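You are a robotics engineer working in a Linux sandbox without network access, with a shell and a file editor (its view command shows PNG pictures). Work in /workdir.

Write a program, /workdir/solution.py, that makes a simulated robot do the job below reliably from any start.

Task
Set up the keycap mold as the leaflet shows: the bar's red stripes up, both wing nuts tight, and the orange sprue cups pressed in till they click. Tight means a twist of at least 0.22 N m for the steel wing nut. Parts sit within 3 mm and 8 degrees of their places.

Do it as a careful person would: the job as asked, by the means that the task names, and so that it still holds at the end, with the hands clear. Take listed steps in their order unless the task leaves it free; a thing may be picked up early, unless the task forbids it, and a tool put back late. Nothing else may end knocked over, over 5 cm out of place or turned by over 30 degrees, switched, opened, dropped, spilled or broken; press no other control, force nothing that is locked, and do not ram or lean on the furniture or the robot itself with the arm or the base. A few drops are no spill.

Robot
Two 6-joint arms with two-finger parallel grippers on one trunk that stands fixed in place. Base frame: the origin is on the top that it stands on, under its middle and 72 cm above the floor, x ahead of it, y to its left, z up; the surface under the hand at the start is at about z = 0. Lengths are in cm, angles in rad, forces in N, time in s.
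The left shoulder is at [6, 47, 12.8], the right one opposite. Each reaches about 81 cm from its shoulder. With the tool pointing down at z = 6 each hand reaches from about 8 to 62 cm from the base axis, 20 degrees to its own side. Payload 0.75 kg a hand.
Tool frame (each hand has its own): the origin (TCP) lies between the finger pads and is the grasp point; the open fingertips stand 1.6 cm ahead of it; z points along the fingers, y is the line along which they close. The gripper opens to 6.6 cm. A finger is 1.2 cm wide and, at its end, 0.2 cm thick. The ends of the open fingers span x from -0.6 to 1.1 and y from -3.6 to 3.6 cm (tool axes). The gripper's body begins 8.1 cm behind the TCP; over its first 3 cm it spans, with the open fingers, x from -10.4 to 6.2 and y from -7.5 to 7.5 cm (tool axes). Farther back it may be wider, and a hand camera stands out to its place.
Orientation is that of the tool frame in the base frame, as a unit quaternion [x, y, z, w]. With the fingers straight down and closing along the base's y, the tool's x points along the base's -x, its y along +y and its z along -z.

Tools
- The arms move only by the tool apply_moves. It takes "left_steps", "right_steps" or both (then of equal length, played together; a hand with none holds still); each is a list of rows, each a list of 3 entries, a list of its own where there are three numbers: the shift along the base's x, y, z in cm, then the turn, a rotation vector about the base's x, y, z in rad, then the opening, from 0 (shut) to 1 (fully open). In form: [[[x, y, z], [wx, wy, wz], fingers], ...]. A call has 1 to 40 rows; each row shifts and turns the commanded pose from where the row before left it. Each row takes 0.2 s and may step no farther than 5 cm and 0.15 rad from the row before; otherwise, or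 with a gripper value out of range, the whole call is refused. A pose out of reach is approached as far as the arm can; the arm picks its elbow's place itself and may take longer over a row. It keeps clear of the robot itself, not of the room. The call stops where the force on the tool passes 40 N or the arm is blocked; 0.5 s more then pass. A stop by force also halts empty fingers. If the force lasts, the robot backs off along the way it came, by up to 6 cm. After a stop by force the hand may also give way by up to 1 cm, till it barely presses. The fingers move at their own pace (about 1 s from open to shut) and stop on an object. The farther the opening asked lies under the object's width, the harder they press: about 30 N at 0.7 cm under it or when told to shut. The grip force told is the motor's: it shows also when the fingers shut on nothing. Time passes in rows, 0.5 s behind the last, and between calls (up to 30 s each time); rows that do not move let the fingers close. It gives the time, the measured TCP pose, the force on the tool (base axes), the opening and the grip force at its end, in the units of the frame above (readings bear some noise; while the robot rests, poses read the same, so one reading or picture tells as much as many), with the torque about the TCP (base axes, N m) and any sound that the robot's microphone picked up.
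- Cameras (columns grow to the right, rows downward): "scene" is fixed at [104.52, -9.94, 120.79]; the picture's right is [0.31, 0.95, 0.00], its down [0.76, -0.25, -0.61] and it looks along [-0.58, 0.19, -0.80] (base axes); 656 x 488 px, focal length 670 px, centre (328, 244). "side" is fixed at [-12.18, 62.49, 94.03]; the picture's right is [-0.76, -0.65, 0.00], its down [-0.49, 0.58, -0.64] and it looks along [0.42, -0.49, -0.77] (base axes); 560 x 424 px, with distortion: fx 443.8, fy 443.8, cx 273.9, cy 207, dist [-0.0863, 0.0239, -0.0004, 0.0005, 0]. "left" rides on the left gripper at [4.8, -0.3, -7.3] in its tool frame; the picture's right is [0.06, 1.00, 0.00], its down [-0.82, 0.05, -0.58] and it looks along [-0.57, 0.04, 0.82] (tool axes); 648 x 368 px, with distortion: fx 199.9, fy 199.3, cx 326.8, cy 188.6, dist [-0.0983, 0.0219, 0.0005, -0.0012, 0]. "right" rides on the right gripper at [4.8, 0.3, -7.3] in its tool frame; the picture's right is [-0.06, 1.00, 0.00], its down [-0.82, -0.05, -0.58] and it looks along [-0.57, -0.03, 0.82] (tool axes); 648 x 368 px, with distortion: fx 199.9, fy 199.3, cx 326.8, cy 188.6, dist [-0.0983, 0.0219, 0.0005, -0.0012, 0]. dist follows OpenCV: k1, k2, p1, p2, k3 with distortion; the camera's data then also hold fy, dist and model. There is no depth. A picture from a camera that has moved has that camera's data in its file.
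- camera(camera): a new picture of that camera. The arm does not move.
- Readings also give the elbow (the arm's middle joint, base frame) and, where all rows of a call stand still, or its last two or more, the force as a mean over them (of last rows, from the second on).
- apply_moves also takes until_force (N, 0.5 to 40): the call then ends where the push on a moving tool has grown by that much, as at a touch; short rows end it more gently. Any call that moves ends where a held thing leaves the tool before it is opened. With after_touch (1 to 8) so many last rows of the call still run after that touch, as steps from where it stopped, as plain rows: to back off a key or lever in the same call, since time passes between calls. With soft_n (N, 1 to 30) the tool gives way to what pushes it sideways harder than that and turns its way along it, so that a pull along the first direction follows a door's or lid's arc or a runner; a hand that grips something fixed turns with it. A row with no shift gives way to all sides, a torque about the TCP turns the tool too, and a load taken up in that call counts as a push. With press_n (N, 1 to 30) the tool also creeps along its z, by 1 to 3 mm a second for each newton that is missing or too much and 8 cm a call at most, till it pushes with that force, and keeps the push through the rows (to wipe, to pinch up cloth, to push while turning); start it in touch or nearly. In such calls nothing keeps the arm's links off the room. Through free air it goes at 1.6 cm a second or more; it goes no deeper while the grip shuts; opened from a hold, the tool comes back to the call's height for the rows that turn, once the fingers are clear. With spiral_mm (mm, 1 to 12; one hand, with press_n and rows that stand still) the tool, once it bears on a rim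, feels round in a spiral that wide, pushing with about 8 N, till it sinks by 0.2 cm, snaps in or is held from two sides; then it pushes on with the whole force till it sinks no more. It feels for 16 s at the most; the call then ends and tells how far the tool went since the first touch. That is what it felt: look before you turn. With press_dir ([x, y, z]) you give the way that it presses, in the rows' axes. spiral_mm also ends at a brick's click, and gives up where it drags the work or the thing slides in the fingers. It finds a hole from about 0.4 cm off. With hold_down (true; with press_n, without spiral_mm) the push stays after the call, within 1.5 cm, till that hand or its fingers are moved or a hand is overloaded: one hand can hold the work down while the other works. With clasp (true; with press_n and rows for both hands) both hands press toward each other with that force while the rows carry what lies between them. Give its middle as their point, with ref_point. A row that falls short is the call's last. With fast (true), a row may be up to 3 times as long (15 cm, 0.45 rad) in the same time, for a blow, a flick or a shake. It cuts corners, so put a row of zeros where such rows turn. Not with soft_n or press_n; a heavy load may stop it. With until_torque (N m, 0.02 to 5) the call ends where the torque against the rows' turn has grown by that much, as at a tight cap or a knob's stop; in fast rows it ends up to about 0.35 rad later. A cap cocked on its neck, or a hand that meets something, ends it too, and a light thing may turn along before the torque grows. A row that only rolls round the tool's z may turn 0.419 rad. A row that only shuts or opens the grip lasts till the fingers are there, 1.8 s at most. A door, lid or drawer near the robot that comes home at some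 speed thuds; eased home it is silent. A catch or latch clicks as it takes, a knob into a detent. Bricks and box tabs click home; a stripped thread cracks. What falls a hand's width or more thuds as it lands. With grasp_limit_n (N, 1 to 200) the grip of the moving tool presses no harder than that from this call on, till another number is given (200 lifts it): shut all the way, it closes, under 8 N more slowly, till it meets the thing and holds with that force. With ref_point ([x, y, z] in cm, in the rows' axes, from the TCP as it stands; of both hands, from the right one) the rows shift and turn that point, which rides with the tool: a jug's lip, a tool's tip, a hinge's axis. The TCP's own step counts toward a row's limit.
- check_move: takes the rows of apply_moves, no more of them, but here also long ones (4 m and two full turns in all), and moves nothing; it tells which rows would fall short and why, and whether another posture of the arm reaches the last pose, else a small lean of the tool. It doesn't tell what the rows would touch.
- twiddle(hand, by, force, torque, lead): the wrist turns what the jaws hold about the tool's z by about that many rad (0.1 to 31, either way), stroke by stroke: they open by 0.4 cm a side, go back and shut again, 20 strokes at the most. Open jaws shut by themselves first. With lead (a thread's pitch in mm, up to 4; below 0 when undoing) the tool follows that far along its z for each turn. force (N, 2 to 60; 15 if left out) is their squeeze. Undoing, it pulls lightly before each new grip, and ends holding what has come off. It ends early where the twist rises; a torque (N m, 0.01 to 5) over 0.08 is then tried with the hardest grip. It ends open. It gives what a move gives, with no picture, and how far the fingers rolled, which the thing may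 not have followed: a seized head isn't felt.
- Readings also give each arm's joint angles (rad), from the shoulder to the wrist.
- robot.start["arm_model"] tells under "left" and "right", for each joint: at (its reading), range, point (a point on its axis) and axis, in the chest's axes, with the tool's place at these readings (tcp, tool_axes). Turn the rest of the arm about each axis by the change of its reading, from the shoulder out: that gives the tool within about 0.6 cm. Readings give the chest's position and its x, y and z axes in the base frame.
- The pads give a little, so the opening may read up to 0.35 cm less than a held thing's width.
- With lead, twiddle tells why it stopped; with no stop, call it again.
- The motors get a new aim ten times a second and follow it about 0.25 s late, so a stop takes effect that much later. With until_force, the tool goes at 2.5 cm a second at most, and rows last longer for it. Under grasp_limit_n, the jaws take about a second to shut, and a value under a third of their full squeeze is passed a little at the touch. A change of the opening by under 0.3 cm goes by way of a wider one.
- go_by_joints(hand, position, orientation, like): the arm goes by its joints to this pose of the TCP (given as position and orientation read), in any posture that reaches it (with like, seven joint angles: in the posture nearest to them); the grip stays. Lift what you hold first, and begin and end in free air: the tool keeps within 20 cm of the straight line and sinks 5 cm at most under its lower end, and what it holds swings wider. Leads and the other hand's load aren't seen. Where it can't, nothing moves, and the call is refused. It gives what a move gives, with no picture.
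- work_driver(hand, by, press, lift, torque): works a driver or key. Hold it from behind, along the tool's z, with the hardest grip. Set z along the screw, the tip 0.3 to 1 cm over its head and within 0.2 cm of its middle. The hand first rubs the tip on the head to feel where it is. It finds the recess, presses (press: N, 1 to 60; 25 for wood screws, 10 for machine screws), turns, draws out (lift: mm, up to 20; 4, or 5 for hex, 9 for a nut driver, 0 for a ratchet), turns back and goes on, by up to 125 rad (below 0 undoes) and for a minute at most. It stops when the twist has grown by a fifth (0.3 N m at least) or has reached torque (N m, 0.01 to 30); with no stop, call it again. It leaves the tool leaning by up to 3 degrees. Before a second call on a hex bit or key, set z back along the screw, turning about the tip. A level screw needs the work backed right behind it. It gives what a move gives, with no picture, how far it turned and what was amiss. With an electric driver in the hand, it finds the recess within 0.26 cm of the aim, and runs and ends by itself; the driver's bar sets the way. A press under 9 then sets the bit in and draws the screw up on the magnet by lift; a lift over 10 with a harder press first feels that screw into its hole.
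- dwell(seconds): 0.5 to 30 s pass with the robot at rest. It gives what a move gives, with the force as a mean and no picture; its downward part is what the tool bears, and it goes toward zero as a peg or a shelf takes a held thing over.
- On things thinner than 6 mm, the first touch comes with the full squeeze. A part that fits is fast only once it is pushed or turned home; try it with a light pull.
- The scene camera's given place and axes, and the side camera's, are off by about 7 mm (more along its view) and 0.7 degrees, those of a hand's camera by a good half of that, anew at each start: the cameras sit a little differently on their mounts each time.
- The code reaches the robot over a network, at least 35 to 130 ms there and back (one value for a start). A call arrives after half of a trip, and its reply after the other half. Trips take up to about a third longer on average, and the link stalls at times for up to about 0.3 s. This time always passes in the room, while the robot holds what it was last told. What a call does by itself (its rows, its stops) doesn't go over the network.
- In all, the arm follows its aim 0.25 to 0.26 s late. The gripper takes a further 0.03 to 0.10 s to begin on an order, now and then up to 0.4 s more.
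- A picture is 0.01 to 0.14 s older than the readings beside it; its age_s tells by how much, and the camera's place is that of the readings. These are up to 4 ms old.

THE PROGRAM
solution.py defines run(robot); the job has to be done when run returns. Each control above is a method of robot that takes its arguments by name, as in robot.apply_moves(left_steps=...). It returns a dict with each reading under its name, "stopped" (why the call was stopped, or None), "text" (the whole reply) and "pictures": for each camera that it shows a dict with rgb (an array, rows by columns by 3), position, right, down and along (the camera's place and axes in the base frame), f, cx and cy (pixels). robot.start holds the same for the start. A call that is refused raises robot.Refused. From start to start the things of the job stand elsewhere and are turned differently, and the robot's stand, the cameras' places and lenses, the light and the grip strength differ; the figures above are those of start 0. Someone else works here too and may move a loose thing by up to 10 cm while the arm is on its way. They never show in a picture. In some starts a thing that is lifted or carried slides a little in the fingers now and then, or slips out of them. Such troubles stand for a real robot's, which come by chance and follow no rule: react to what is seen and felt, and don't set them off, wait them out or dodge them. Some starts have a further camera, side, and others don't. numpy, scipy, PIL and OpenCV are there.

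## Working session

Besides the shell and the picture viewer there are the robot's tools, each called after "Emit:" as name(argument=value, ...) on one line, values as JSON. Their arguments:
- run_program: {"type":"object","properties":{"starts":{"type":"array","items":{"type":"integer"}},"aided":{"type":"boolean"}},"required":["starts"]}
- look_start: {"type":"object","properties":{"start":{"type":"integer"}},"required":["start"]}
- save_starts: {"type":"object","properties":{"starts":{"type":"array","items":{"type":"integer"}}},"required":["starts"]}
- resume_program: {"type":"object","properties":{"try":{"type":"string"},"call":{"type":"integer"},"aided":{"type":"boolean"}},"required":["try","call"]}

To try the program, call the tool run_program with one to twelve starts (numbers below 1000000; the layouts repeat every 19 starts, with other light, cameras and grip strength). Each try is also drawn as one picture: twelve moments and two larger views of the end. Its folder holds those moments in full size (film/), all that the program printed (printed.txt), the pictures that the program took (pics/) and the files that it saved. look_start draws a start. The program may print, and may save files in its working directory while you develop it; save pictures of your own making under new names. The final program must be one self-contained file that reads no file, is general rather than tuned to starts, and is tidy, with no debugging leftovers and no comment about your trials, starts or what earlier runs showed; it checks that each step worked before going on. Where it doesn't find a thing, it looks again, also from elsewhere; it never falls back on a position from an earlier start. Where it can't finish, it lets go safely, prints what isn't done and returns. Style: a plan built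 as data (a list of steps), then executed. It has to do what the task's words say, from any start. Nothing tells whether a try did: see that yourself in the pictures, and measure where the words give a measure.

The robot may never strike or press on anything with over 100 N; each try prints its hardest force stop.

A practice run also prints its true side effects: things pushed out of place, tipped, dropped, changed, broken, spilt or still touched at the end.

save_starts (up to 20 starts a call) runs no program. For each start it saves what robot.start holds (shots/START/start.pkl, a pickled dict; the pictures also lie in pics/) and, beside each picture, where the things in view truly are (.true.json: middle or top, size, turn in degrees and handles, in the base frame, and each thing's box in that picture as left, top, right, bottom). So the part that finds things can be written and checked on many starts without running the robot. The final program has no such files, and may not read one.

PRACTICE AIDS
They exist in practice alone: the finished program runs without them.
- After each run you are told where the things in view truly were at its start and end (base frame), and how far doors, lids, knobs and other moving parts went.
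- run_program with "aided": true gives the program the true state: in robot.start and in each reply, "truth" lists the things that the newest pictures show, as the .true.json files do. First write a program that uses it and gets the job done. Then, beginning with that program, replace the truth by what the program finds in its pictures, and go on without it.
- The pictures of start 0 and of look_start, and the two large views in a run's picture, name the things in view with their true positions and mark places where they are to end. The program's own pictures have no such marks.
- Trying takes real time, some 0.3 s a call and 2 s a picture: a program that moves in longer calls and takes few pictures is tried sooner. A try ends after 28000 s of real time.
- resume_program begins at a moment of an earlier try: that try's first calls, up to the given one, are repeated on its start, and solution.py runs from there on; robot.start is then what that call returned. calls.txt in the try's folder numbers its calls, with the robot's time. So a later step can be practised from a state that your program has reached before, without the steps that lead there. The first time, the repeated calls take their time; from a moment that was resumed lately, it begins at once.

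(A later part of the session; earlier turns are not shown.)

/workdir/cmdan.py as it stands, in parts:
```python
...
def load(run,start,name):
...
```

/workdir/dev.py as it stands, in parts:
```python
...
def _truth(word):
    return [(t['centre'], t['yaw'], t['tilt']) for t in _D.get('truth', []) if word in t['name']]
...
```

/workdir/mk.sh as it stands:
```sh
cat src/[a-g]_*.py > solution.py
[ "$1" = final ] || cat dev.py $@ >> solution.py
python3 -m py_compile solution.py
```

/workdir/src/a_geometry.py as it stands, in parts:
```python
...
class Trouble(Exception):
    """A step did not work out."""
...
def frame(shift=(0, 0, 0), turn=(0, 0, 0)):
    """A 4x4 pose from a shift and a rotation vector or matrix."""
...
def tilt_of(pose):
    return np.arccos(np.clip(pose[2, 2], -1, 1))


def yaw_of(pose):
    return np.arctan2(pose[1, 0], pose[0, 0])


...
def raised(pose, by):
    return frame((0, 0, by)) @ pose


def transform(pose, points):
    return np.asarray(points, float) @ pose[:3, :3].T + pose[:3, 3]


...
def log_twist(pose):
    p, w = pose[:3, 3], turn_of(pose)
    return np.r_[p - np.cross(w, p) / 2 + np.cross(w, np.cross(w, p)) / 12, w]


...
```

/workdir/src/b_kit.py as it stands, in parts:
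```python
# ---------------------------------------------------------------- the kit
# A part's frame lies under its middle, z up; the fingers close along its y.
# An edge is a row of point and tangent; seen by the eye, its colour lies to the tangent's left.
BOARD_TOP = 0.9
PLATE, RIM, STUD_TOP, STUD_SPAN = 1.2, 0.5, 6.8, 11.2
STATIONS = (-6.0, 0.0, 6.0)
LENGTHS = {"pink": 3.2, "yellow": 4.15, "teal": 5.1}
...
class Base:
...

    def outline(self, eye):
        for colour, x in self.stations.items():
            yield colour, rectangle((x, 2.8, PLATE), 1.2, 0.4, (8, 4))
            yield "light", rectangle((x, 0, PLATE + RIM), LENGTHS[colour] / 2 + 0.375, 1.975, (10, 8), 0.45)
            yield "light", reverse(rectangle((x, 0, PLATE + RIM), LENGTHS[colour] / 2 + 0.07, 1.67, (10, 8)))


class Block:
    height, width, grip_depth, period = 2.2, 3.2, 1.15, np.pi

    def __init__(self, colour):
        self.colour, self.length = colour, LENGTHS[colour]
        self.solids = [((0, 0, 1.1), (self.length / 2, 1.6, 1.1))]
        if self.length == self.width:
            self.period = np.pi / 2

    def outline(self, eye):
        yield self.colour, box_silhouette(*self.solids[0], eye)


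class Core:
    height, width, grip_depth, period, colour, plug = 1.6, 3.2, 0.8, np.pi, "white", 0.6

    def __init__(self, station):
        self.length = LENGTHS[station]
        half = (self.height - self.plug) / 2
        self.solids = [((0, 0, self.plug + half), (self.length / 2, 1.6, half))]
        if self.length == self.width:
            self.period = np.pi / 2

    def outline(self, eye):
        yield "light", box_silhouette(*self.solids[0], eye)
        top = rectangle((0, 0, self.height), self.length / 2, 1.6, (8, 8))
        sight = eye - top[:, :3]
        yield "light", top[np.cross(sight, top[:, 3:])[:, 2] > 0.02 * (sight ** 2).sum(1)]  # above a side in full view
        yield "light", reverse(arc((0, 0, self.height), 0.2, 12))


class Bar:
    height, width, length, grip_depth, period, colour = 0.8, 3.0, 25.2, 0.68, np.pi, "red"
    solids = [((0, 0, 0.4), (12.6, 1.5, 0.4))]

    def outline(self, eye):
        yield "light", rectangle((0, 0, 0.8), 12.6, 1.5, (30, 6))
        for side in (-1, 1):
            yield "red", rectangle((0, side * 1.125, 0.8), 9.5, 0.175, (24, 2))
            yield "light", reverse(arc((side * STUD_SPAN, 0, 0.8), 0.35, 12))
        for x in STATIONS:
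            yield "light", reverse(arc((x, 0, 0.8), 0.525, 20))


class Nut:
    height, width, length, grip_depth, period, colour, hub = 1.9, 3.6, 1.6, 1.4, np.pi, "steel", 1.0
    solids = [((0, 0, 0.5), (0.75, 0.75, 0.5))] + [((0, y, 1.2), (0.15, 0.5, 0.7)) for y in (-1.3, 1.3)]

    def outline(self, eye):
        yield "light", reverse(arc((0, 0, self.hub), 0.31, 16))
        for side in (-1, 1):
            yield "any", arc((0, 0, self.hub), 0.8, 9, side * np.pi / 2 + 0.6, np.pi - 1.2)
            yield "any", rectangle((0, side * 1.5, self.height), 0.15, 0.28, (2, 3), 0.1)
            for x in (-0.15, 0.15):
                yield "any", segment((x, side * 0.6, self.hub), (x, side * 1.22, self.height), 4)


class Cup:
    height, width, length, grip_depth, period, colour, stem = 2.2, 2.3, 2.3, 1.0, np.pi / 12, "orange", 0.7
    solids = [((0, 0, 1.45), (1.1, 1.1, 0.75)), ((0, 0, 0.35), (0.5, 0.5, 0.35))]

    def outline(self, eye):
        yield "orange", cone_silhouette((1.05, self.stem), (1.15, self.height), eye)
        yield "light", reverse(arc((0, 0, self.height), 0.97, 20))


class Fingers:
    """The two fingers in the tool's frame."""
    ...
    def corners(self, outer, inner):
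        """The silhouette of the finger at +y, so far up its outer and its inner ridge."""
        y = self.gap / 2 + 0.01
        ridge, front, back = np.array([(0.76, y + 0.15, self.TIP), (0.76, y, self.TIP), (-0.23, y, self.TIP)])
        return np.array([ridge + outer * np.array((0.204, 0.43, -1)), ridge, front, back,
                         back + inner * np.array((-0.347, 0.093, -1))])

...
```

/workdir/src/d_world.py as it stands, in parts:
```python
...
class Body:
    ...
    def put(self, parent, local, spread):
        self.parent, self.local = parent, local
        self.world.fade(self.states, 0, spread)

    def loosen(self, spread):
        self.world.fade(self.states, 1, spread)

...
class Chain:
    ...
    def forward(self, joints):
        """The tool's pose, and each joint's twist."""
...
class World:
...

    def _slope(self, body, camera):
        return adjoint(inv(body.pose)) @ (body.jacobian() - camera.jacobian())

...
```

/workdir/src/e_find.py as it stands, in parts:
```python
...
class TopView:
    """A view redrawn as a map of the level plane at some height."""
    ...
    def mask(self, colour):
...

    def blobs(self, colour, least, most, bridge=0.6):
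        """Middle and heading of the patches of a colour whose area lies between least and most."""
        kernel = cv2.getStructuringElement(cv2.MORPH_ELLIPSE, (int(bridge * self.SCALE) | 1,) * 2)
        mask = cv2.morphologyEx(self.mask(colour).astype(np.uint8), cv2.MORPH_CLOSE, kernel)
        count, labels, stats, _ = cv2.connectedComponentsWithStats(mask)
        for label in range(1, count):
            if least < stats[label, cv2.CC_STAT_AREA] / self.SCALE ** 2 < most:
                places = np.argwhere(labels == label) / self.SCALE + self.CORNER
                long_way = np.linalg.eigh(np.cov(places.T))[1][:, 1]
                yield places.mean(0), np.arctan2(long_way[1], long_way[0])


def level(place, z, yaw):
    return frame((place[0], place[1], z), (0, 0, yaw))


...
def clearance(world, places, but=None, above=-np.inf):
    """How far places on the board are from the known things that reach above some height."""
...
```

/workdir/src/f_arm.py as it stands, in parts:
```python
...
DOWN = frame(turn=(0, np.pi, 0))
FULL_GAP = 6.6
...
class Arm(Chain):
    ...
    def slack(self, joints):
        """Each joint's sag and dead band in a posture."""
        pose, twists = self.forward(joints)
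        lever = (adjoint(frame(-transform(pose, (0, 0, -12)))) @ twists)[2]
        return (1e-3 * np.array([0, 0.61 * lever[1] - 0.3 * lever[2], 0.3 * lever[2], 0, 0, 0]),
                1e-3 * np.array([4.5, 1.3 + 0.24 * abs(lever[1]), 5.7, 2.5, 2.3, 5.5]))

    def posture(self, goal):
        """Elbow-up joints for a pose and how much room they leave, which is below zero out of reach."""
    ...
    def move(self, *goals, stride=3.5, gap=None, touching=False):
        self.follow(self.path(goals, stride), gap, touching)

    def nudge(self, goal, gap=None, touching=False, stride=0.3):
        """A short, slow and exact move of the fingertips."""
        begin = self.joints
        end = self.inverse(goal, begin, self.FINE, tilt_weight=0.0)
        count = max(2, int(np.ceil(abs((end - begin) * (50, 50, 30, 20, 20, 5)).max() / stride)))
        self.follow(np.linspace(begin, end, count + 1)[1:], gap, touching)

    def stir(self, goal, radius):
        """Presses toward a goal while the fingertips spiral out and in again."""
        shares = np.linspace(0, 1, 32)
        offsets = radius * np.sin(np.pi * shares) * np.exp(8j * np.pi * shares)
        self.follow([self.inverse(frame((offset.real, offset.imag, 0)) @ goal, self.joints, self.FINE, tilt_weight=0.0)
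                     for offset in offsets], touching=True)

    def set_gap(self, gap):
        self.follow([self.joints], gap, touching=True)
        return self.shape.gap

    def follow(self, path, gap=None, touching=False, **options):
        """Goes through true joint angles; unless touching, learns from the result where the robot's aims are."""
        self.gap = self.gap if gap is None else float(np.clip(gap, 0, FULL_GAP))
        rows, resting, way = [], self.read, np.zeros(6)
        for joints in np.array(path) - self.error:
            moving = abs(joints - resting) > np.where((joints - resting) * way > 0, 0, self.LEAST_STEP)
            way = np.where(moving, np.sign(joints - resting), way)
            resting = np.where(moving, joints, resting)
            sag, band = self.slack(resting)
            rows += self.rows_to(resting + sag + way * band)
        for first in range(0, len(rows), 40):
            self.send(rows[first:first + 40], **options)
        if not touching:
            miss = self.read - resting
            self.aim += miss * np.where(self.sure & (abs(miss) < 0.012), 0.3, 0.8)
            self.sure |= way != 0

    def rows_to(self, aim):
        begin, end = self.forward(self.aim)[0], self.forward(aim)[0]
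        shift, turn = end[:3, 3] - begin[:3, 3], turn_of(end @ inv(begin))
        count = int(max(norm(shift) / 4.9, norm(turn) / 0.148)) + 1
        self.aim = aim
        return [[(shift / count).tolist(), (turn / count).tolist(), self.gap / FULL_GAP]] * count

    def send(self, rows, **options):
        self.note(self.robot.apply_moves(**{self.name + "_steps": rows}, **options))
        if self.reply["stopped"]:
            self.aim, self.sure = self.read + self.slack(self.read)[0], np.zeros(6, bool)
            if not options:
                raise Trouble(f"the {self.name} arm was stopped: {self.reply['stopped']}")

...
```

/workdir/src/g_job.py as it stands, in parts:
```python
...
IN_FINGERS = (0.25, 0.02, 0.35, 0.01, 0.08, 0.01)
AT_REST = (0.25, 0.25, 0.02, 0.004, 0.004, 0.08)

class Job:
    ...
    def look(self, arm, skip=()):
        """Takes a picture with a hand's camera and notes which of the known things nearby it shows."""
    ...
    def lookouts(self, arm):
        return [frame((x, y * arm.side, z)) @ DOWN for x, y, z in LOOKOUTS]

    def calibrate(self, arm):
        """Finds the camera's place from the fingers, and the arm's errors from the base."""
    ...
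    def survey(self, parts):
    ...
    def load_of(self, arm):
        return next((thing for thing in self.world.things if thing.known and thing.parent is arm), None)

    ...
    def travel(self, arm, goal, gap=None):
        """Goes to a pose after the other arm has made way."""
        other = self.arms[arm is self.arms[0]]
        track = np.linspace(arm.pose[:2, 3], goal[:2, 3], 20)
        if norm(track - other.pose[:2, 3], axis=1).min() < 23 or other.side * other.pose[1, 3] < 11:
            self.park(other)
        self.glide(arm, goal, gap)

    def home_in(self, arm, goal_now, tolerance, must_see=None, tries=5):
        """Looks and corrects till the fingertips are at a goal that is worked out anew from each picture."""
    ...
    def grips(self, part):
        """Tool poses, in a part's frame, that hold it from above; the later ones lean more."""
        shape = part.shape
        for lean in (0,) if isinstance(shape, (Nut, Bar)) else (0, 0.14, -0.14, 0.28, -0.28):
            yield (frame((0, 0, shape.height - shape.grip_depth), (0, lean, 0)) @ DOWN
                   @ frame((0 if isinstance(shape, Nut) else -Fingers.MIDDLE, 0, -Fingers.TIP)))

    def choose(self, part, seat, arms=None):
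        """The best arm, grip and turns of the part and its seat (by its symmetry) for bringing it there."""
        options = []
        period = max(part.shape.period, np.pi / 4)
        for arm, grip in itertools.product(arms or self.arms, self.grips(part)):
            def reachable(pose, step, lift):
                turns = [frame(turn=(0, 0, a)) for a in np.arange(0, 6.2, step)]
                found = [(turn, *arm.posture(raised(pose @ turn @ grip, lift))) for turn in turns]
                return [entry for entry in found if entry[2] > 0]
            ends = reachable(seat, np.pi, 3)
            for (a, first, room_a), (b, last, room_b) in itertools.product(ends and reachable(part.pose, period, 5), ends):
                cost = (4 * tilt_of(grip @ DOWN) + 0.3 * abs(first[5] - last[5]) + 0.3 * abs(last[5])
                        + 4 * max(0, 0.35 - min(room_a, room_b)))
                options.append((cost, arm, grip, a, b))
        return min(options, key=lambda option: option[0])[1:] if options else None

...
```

View /workdir/v/a.png

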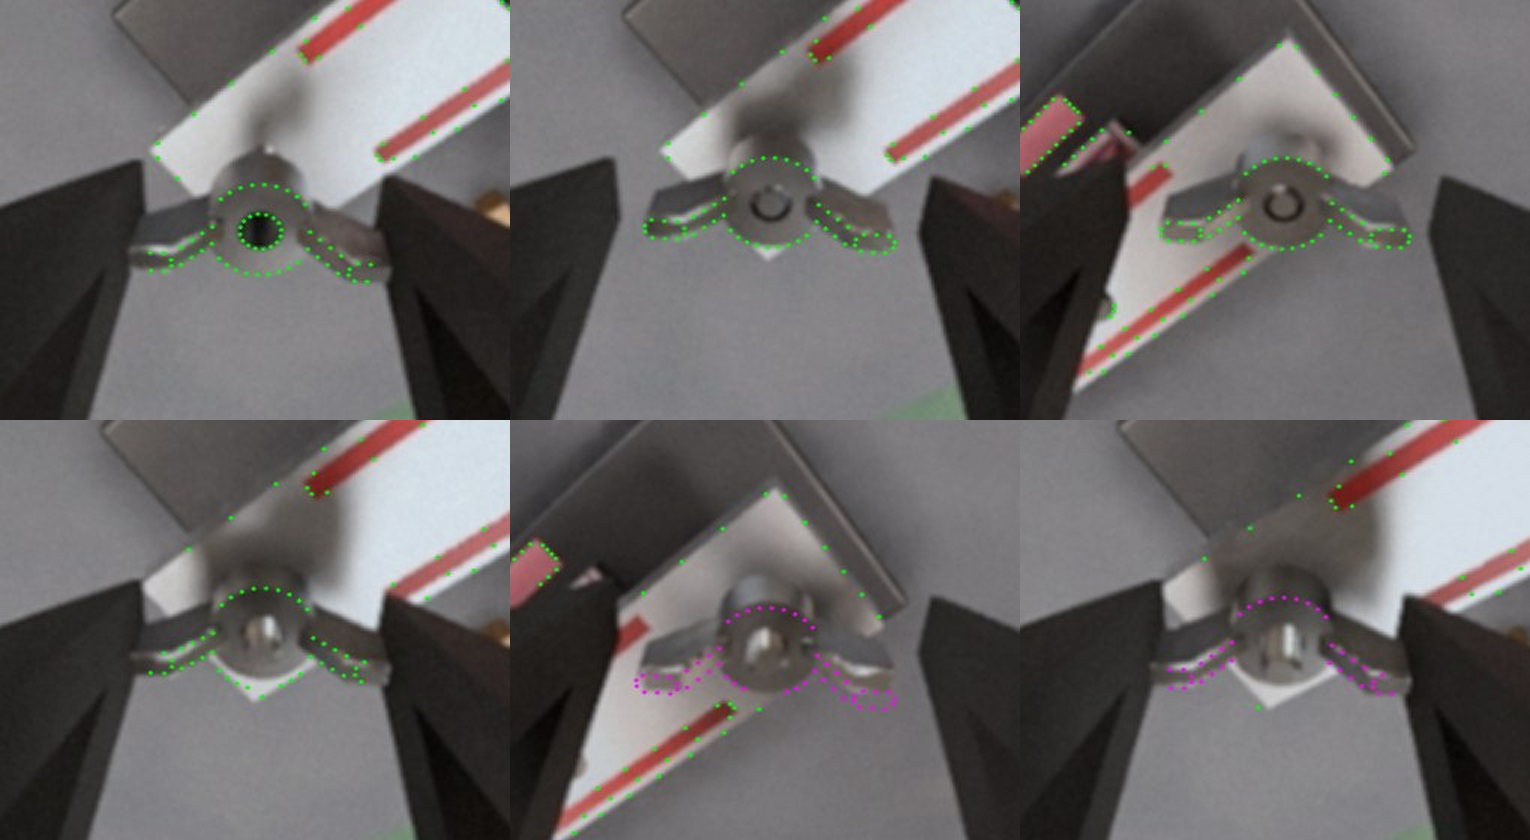

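```bash
cd /workdir; python3 - <<'E'
p='src/b_kit.py'; s=open(p).read()
s=s.replace('''STATIONS = (''','''BLOCK_TOP, CORE_TOP, BAR_TOP = 3.4, 4.4, 5.2  # above the base's foot, as are PLATE and STUD_TOP
PITCH = 0.1
STATIONS = (''')
s=s.replace('''    height, width, grip_depth, period = 2.2, 3.2, 1.15, np.pi
''','''    height, width, grip_depth, entry, period = 2.2, 3.2, 1.3, RIM, np.pi
''')
s=s.replace('''height, width, grip_depth, period, colour, plug = 1.6, 3.2, 0.8, np.pi, "white", 0.6''','''height, width, grip_depth, entry, period, colour = 1.6, 3.2, 0.8, 0.6, np.pi, "white"''').replace('self.plug','self.entry')
s=s.replace('''height, width, length, grip_depth, period, colour = 0.8, 3.0, 25.2, 0.68, np.pi, "red"''','''height, width, length, grip_depth, entry, period, colour = 0.8, 3.0, 25.2, 0.68, STUD_TOP - CORE_TOP, np.pi, "red"''')
s=s.replace('''height, width, length, grip_depth, period, colour, hub = 1.9, 3.6, 1.6, 1.4, np.pi, "steel", 1.0''','''height, width, length, grip_depth, entry, period, colour = 1.9, 3.6, 1.6, 1.35, 1.0, np.pi, "steel"''').replace('self.hub','self.entry')
s=s.replace('self.entry), 0.8, 9,','self.entry), 0.81, 9,').replace('side * 1.5, self.height), 0.15, 0.28,','side * 1.525, self.height), 0.15, 0.285,').replace('side * 1.22, self.height','side * 1.24, self.height')
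s=s.replace('''height, width, length, grip_depth, period, colour, stem = 2.2, 2.3, 2.3, 1.0, np.pi / 12, "orange", 0.7''','''height, width, length, grip_depth, entry, period, colour = 2.2, 2.3, 2.3, 1.05, 0.7, np.pi / 4, "orange"''').replace('self.stem','self.entry')
s=s.replace('''    def outline(self, eye):
        c = self.corners(3, 4)''','''    @classmethod
    def hull(cls, gap):
        """Points on and in both fingers."""
        return np.array([(x, side * (gap / 2 + y), cls.TIP - up) for up in np.arange(0, 5.5, 0.75) for side in (-1, 1)
                         for x in np.linspace(-0.23 - 0.35 * up, 0.76 + 0.2 * up, 5)
                         for y in np.linspace(0, 0.15 + 0.43 * up, 3)])

    def outline(self, eye):
        c = self.corners(3, 4)''')
s=s.replace("# A part's frame lies under its middle, z up; the fingers close along its y.","# A part's frame lies under its middle, z up; the fingers close along its y; it goes into its seat by entry.")
open(p,'w').write(s)

p='src/d_world.py'; s=open(p).read()
s=s.replace('''    def _slope(''','''    def distance(self, points, but=None):
        """How near some points come to the known things."""
        return min(norm(np.maximum(abs(transform(inv(thing.pose), points) - middle) - half, 0), axis=1).min()
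                   for thing in self.things if thing.known and thing is not but for middle, half in thing.shape.solids)

    def _slope(''')
open(p,'w').write(s)

p='src/f_arm.py'; s=open(p).read()
a=s.index('    def set_gap'); b=s.index('    def follow')
s=s[:a]+'''    def set_gap(self, gap):
        """Eases off any push, then opens or shuts the fingers; gives the gap that they reach."""
        rows = self.rows_to(self.read + self.slack(self.read)[0])
        self.gap = float(np.clip(gap, 0, FULL_GAP))
        self.send(rows + [[[0, 0, 0], [0, 0, 0], self.gap / FULL_GAP]])
        return self.shape.gap

    def roll(self, by, step=0.41, **options):
        """Turns the last joint alone; gives how far it went."""
        before, count = self.read[5], int(abs(by) / step) + 1
        turn = self.forward(self.aim)[1][3:, 5] * by / count
        self.aim[5] += by
        self.send([[[0, 0, 0], turn.tolist(), self.gap / FULL_GAP]] * count, **options)
        return self.read[5] - before

    @property
    def push(self):
        return self.reply[self.name + "_contact_force"][2]

    @property
    def twist(self):
        return self.reply[self.name + "_moment"][2]

'''+s[b:]
open(p,'w').write(s)

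p='src/g_job.py'; s=open(p).read()
a=s.index('    def choose')
s=s[:a]+'''    def holds(self, arm, part, grip, pose, step, lift):
        """The turns of a part about its z at which an arm can hold it in a pose, each with its cost and the hand's roll."""
        for angle in np.arange(0, 6.2, step):
            turn = frame(turn=(0, 0, angle))
            tool = pose @ turn @ grip
            joints, room = arm.posture(raised(tool, lift))
            free = self.world.distance(transform(tool, Fingers.hull(part.shape.width + OPEN_BY)), part)
            if room > 0 and free > 0:
                overhang = transform(tool, [(-10.4, y, -10) for y in (-7.5, 7.5)])[:, 0].max() - FAR_EDGE
                cost = 4 * max(0, 0.35 - room) + 4 * max(0, 0.7 - free) + 0.2 * max(0, overhang) + 0.15 * abs(joints[5])
                yield cost, turn, joints[5]

    def choose(self, part, origin, target, step):
        """The best arm, grip and turns of the part at both ends for bringing it from one pose to another."""
        options = []
        for arm, grip in itertools.product(self.arms, self.grips(part)):
            ends = list(self.holds(arm, part, grip, target, step, part.shape.entry + 2))
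            for first, last in itertools.product(ends and self.holds(arm, part, grip, origin, part.shape.period, 5), ends):
                cost = first[0] + last[0] + 4 * tilt_of(grip @ DOWN) + 0.15 * abs(first[2] - last[2])
                options.append((cost, arm, grip, first[1], last[1]))
        return min(options, key=lambda option: option[0], default=None)

    def reach_for(self, arm, part, grip):
        """Brings the open fingers around a part."""
        shape = part.shape
        self.travel(arm, raised(part.pose @ grip, shape.grip_depth + 1.7), shape.width + OPEN_BY)
        if not part.parent:
            part.loosen((0.1, 0.1, 0, 0, 0, 0.03))
        if not self.look(arm).seen.get(part):
            part.local = None
            raise Trouble(f"the {part.name} is not where it was")
        arm.move(part.pose @ grip, stride=1.0)
        self.home_in(arm, lambda: part.pose @ grip, 0.13, must_see=part)

    def shut_on(self, arm, part):
        width = arm.set_gap(part.shape.width - 1.2)
        if abs(width - part.shape.width + 0.12) > 0.3:
            raise Trouble(f"the {part.name} is not in the fingers")

    def pick(self, arm, part, grip):
        self.grip = grip
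        print(part.name, arm.name, np.degrees(tilt_of(grip @ DOWN)).round())
        self.reach_for(arm, part, grip)
        self.shut_on(arm, part)
        held = inv(arm.pose) @ part.pose
        held[1, 3] = 0
        part.put(arm, held, (0.1, 0.05, 0.08, 0.02, 0.03, 0.02))

    def offset(self, part, seat):
        """A part's twist away from its seat on the base."""
        return log_twist(inv(self.base.pose @ seat) @ part.pose)

    def rise(self, part, seat):
        """How far a part, or the bar's higher end, is above its seat."""
        offset = self.offset(part, seat)
        return offset[2] + abs(offset[4]) * STUD_SPAN * (part is self.bar)

    def over(self, part, seat, height):
        """The tool's pose that has the held part at a height above its seat."""
        return raised(self.base.pose @ seat, height) @ inv(part.local)

    def work_down(self, arm, part, seat, level):
        """Stirs a part that is pressed on its seat till it has sunk below a level."""
        for radius in (0.25, 0.35, None):
            part.loosen((0.05, 0.01, 0.05, 0.005, 0.03, 0.005))
            self.look(arm)
            print('   down', self.offset(part, seat).round(3), arm.reply[arm.name + '_contact_force'])
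            if self.rise(part, seat) < level:
                return True
            if radius:
                arm.stir(self.over(part, seat, self.offset(part, seat)[2] - 0.4), radius)
        return False

    def insert(self, arm, part, seat):
        """Carries a held part to its seat and gets it started there."""
        entry = part.shape.entry
        self.travel(arm, self.over(part, seat, entry + 1.4))
        part.loosen((0.1, 0.02, 0.1, 0.01, 0.04, 0.01))
        self.look(arm)
        print('   held', log_twist(part.local @ self.grip).round(2))
        for attempt in range(3):
            arm.move(self.over(part, seat, entry + 0.4), stride=0.5)
            self.home_in(arm, lambda: self.over(part, seat, entry + 0.4), 0.08, must_see=part)
            arm.nudge(self.over(part, seat, entry - 0.6), touching=True)
            if self.work_down(arm, part, seat, entry - 0.3):
                return
        raise Trouble(f"the {part.name} does not go in")

    def release(self, arm, part, spread=(0.1, 0.1, 0.15, 0.03, 0.03, 0.03)):
        pose = part.pose
        arm.set_gap(part.shape.width + OPEN_BY)
        part.put(self.base, inv(self.base.pose) @ pose, spread)
        arm.move(raised(arm.pose, 3), stride=1.0)
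        self.look(arm)

    def pass_on(self, part, seat, step):
        """Sets a part down on a bare spot of the board from which an arm can bring it to its seat."""
        arm = min(self.arms, key=lambda arm: norm(arm.points[1] - part.pose[:3, 3]))
        self.travel(arm, self.lookouts(arm)[0], FULL_GAP)
        top, options = TopView(self.look(arm), BOARD_TOP), []
        for x, y in itertools.product((0, -4, 4), (8.5, -8.5)):
            spot = self.base.pose @ frame((x, y, 0))
            print('   spot', spot[:2, 3], top.bare(spot[:2, 3], 2.5))
            if top.bare(spot[:2, 3], 2.5) and clearance(self.world, [spot[:2, 3]], part)[0] > 3:
                there, on = self.choose(part, part.pose, spot, np.pi / 2), None
                if there:
                    on = self.choose(part, spot @ there[4], self.base.pose @ seat, step)
                if on:
                    options.append((there[0] + on[0], *there[1:4], frame((x, y, 0)) @ there[4]))
        if not options:
            raise Trouble(f"no arm can bring the {part.name} to its place")
        _, arm, grip, turn, spot = min(options, key=lambda option: option[0])
        part.put(None, part.pose @ turn, AT_REST)
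        self.pick(arm, part, grip)
        self.travel(arm, self.over(part, spot, 1.0))
        self.look(arm)
        arm.move(self.over(part, spot, -0.1), stride=0.4, touching=True)
        self.release(arm, part)
        part.put(None, level(part.pose[:2, 3], BOARD_TOP, yaw_of(part.pose)), AT_REST)

    def mount(self, part, seat):
        self.survey([part])
        step = np.pi / 4 if isinstance(part.shape, (Nut, Cup)) else np.pi
        if not self.choose(part, part.pose, self.base.pose @ seat, step):
            self.pass_on(part, seat, step)
        _, arm, grip, a, b = self.choose(part, part.pose, self.base.pose @ seat, step)
        seat = seat @ b
        part.put(None, part.pose @ a, AT_REST)
        self.pick(arm, part, grip)
        self.insert(arm, part, seat)
        if part is self.bar:
            arm.move(self.over(part, seat, -0.2), stride=0.4, touching=True)
            self.work_down(arm, part, seat, 0.13)
        elif part in self.nuts:
            arm.nudge(self.over(part, seat, 0.1), touching=True)
        elif part in self.cups:
            for depth in np.arange(0.1, 2.5, 0.3):
                arm.nudge(self.over(part, seat, -depth), touching=True)
                print('   press', round(depth, 1), arm.reply[arm.name + '_contact_force'], self.offset(part, seat), _truth('cup'))
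                if 'click' in arm.reply['text'] or arm.push > 28:
                    print(arm.reply['text'][-200:])
                    break
        self.release(arm, part)
        print('   left', self.offset(part, seat).round(3))
        if part in self.nuts:
            part.put(self.base, level(seat[:2, 3], seat[2, 3], yaw_of(part.local)), (0.02, 0.02, 0.03, 0.003, 0.003, 0.1))

    # ---- turning the nuts

    def take_hold(self, nut):
        """Puts the open fingers around a nut on its stud, with the wrist wound back."""
        grip = next(self.grips(nut))
        options = [(cost - 0.15 * abs(roll) + abs(roll - 1.3), arm, turn) for arm in self.arms
                   for cost, turn, roll in self.holds(arm, nut, grip, nut.pose, np.pi, 3)]
        _, arm, turn = min(options, key=lambda option: option[0])
        nut.put(self.base, nut.local @ turn, ON_STUD)
        self.reach_for(arm, nut, grip)
        return arm, grip

    def turned(self, nut, by):
        nut.put(self.base, nut.local @ frame((0, 0, PITCH * by / (2 * np.pi)), (0, 0, by)), ON_STUD)

    def wind_back(self, arm, nut, grip):
        arm.set_gap(Nut.width + OPEN_BY)
        arm.roll(np.pi)
        nut.put(self.base, nut.local @ frame(turn=(0, 0, np.pi)), ON_STUD)
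        self.home_in(arm, lambda: nut.pose @ grip, 0.16)

    def run_down(self, nut, gap):
        arm, grip = self.take_hold(nut)
        left = (STUD_TOP - Nut.entry - BAR_TOP - gap) / PITCH * 2 * np.pi
        while left > 0.1:
            self.shut_on(arm, nut)
            by = arm.roll(-min(left, np.pi), until_torque=0.2)
            print('   stroke', round(by, 2), arm.twist, nut.local[2, 3].round(2), _truth('nut'))
            self.turned(nut, by)
            left += by
            if arm.reply['stopped']:
                break
            if left > 0.1:
                self.wind_back(arm, nut, grip)
        arm.set_gap(Nut.width + OPEN_BY)
        arm.move(raised(arm.pose, 3), stride=1.0)

    def tighten(self, nut, torque):
        arm, grip = self.take_hold(nut)
        self.shut_on(arm, nut)
        total = 0
        for _ in range(60):
            by = arm.roll(-0.2 if arm.twist < 0.12 else -0.08)
            total += by
            self.turned(nut, by)
            print('   turn %.2f' % total, arm.twist, arm.shape.gap, '%.3f' % (arm.aim[5] - arm.read[5]), _truth('nut'), _truth('bar'))
            if arm.twist > torque:
                break
            if arm.read[5] < -2.2:
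                self.wind_back(arm, nut, grip)
                self.shut_on(arm, nut)
        arm.set_gap(Nut.width + OPEN_BY)
        arm.move(raised(arm.pose, 3), stride=1.0)

    def get_bearings(self):
        for arm in self.arms:
            self.calibrate(arm)
        self.survey(self.world.things)

    def plan(self):
        steps, stations = [], self.base.shape.stations
        def far_first(pairs):
            pairs = sorted(pairs, key=lambda pair: -norm((self.base.pose @ pair[1] - pair[0].pose)[:3, 3]))
            return [(f"seat the {part.name}", self.mount, part, seat) for part, seat in pairs]
        steps += far_first((self.blocks[colour], frame((x, 0, PLATE))) for colour, x in stations.items())
        steps += far_first((self.cores[colour], frame((x, 0, BLOCK_TOP - Core.entry))) for colour, x in stations.items())
        steps += far_first([(self.bar, frame((0, 0, CORE_TOP)))])
        steps += far_first(zip(self.nuts, [frame((x, 0, STUD_TOP - Nut.entry)) for x in (-STUD_SPAN, STUD_SPAN)]))
        gap = (0.0, 0.03, 0.06, 0.1)[int(abs(self.robot.start['left_position'][0]) * 100 + .5) % 4]
        print('GAP', gap)
        steps += [("run down", self.run_down, nut, gap) for nut in self.nuts]
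        steps += [("tighten", self.tighten, self.nuts[i], 0.33) for i in (1, 0, 1)]
        steps += far_first(zip(self.cups, [frame((x, 0, BAR_TOP - Cup.entry)) for x in STATIONS]))
        return steps

    def execute(self, step):
        name, action, *arguments = step
        for attempt in range(3):
            try:
                return action(*arguments)
            except Trouble as trouble:
                print('TROUBLE', trouble)
                if any(self.load_of(arm) for arm in self.arms):
                    raise


def run(robot):
    job = Job(robot)
    job.get_bearings()
    for step in job.plan():
        job.execute(step)


'''
s=s.replace('''AT_REST =''','''ON_STUD = (0.02, 0.02, 0.03, 0.003, 0.003, 0.06)
OPEN_BY = 1.4
FAR_EDGE = 47.0
AT_REST =''')
open(p,'w').write(s)
p='src/e_find.py'; s=open(p).read()
s=s.replace('''    def blobs(''','''    def bare(self, place, radius):
        """Whether only the board shows around a place."""
        near = norm(np.stack(np.indices(self.CELLS), -1) / self.SCALE + self.CORNER - place, axis=2) < radius
        return near.any() and self.mask("board")[near].mean() > 0.97

    def blobs(''')
open(p,'w').write(s)
E
sh mk.sh; python3 -c "
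import pickle
print([(s,int(abs(pickle.load(open('shots/%d/start.pkl'%s,'rb'))['left_position'][0])*100+.5)%4) for s in range(20)])"
```

```text
[(0, 3), (1, 2), (2, 3), (3, 1), (4, 0), (5, 2), (6, 0), (7, 2), (8, 2), (9, 2), (10, 2), (11, 0), (12, 2), (13, 0), (14, 0), (15, 0), (16, 1), (17, 0), (18, 1), (19, 2)]
```

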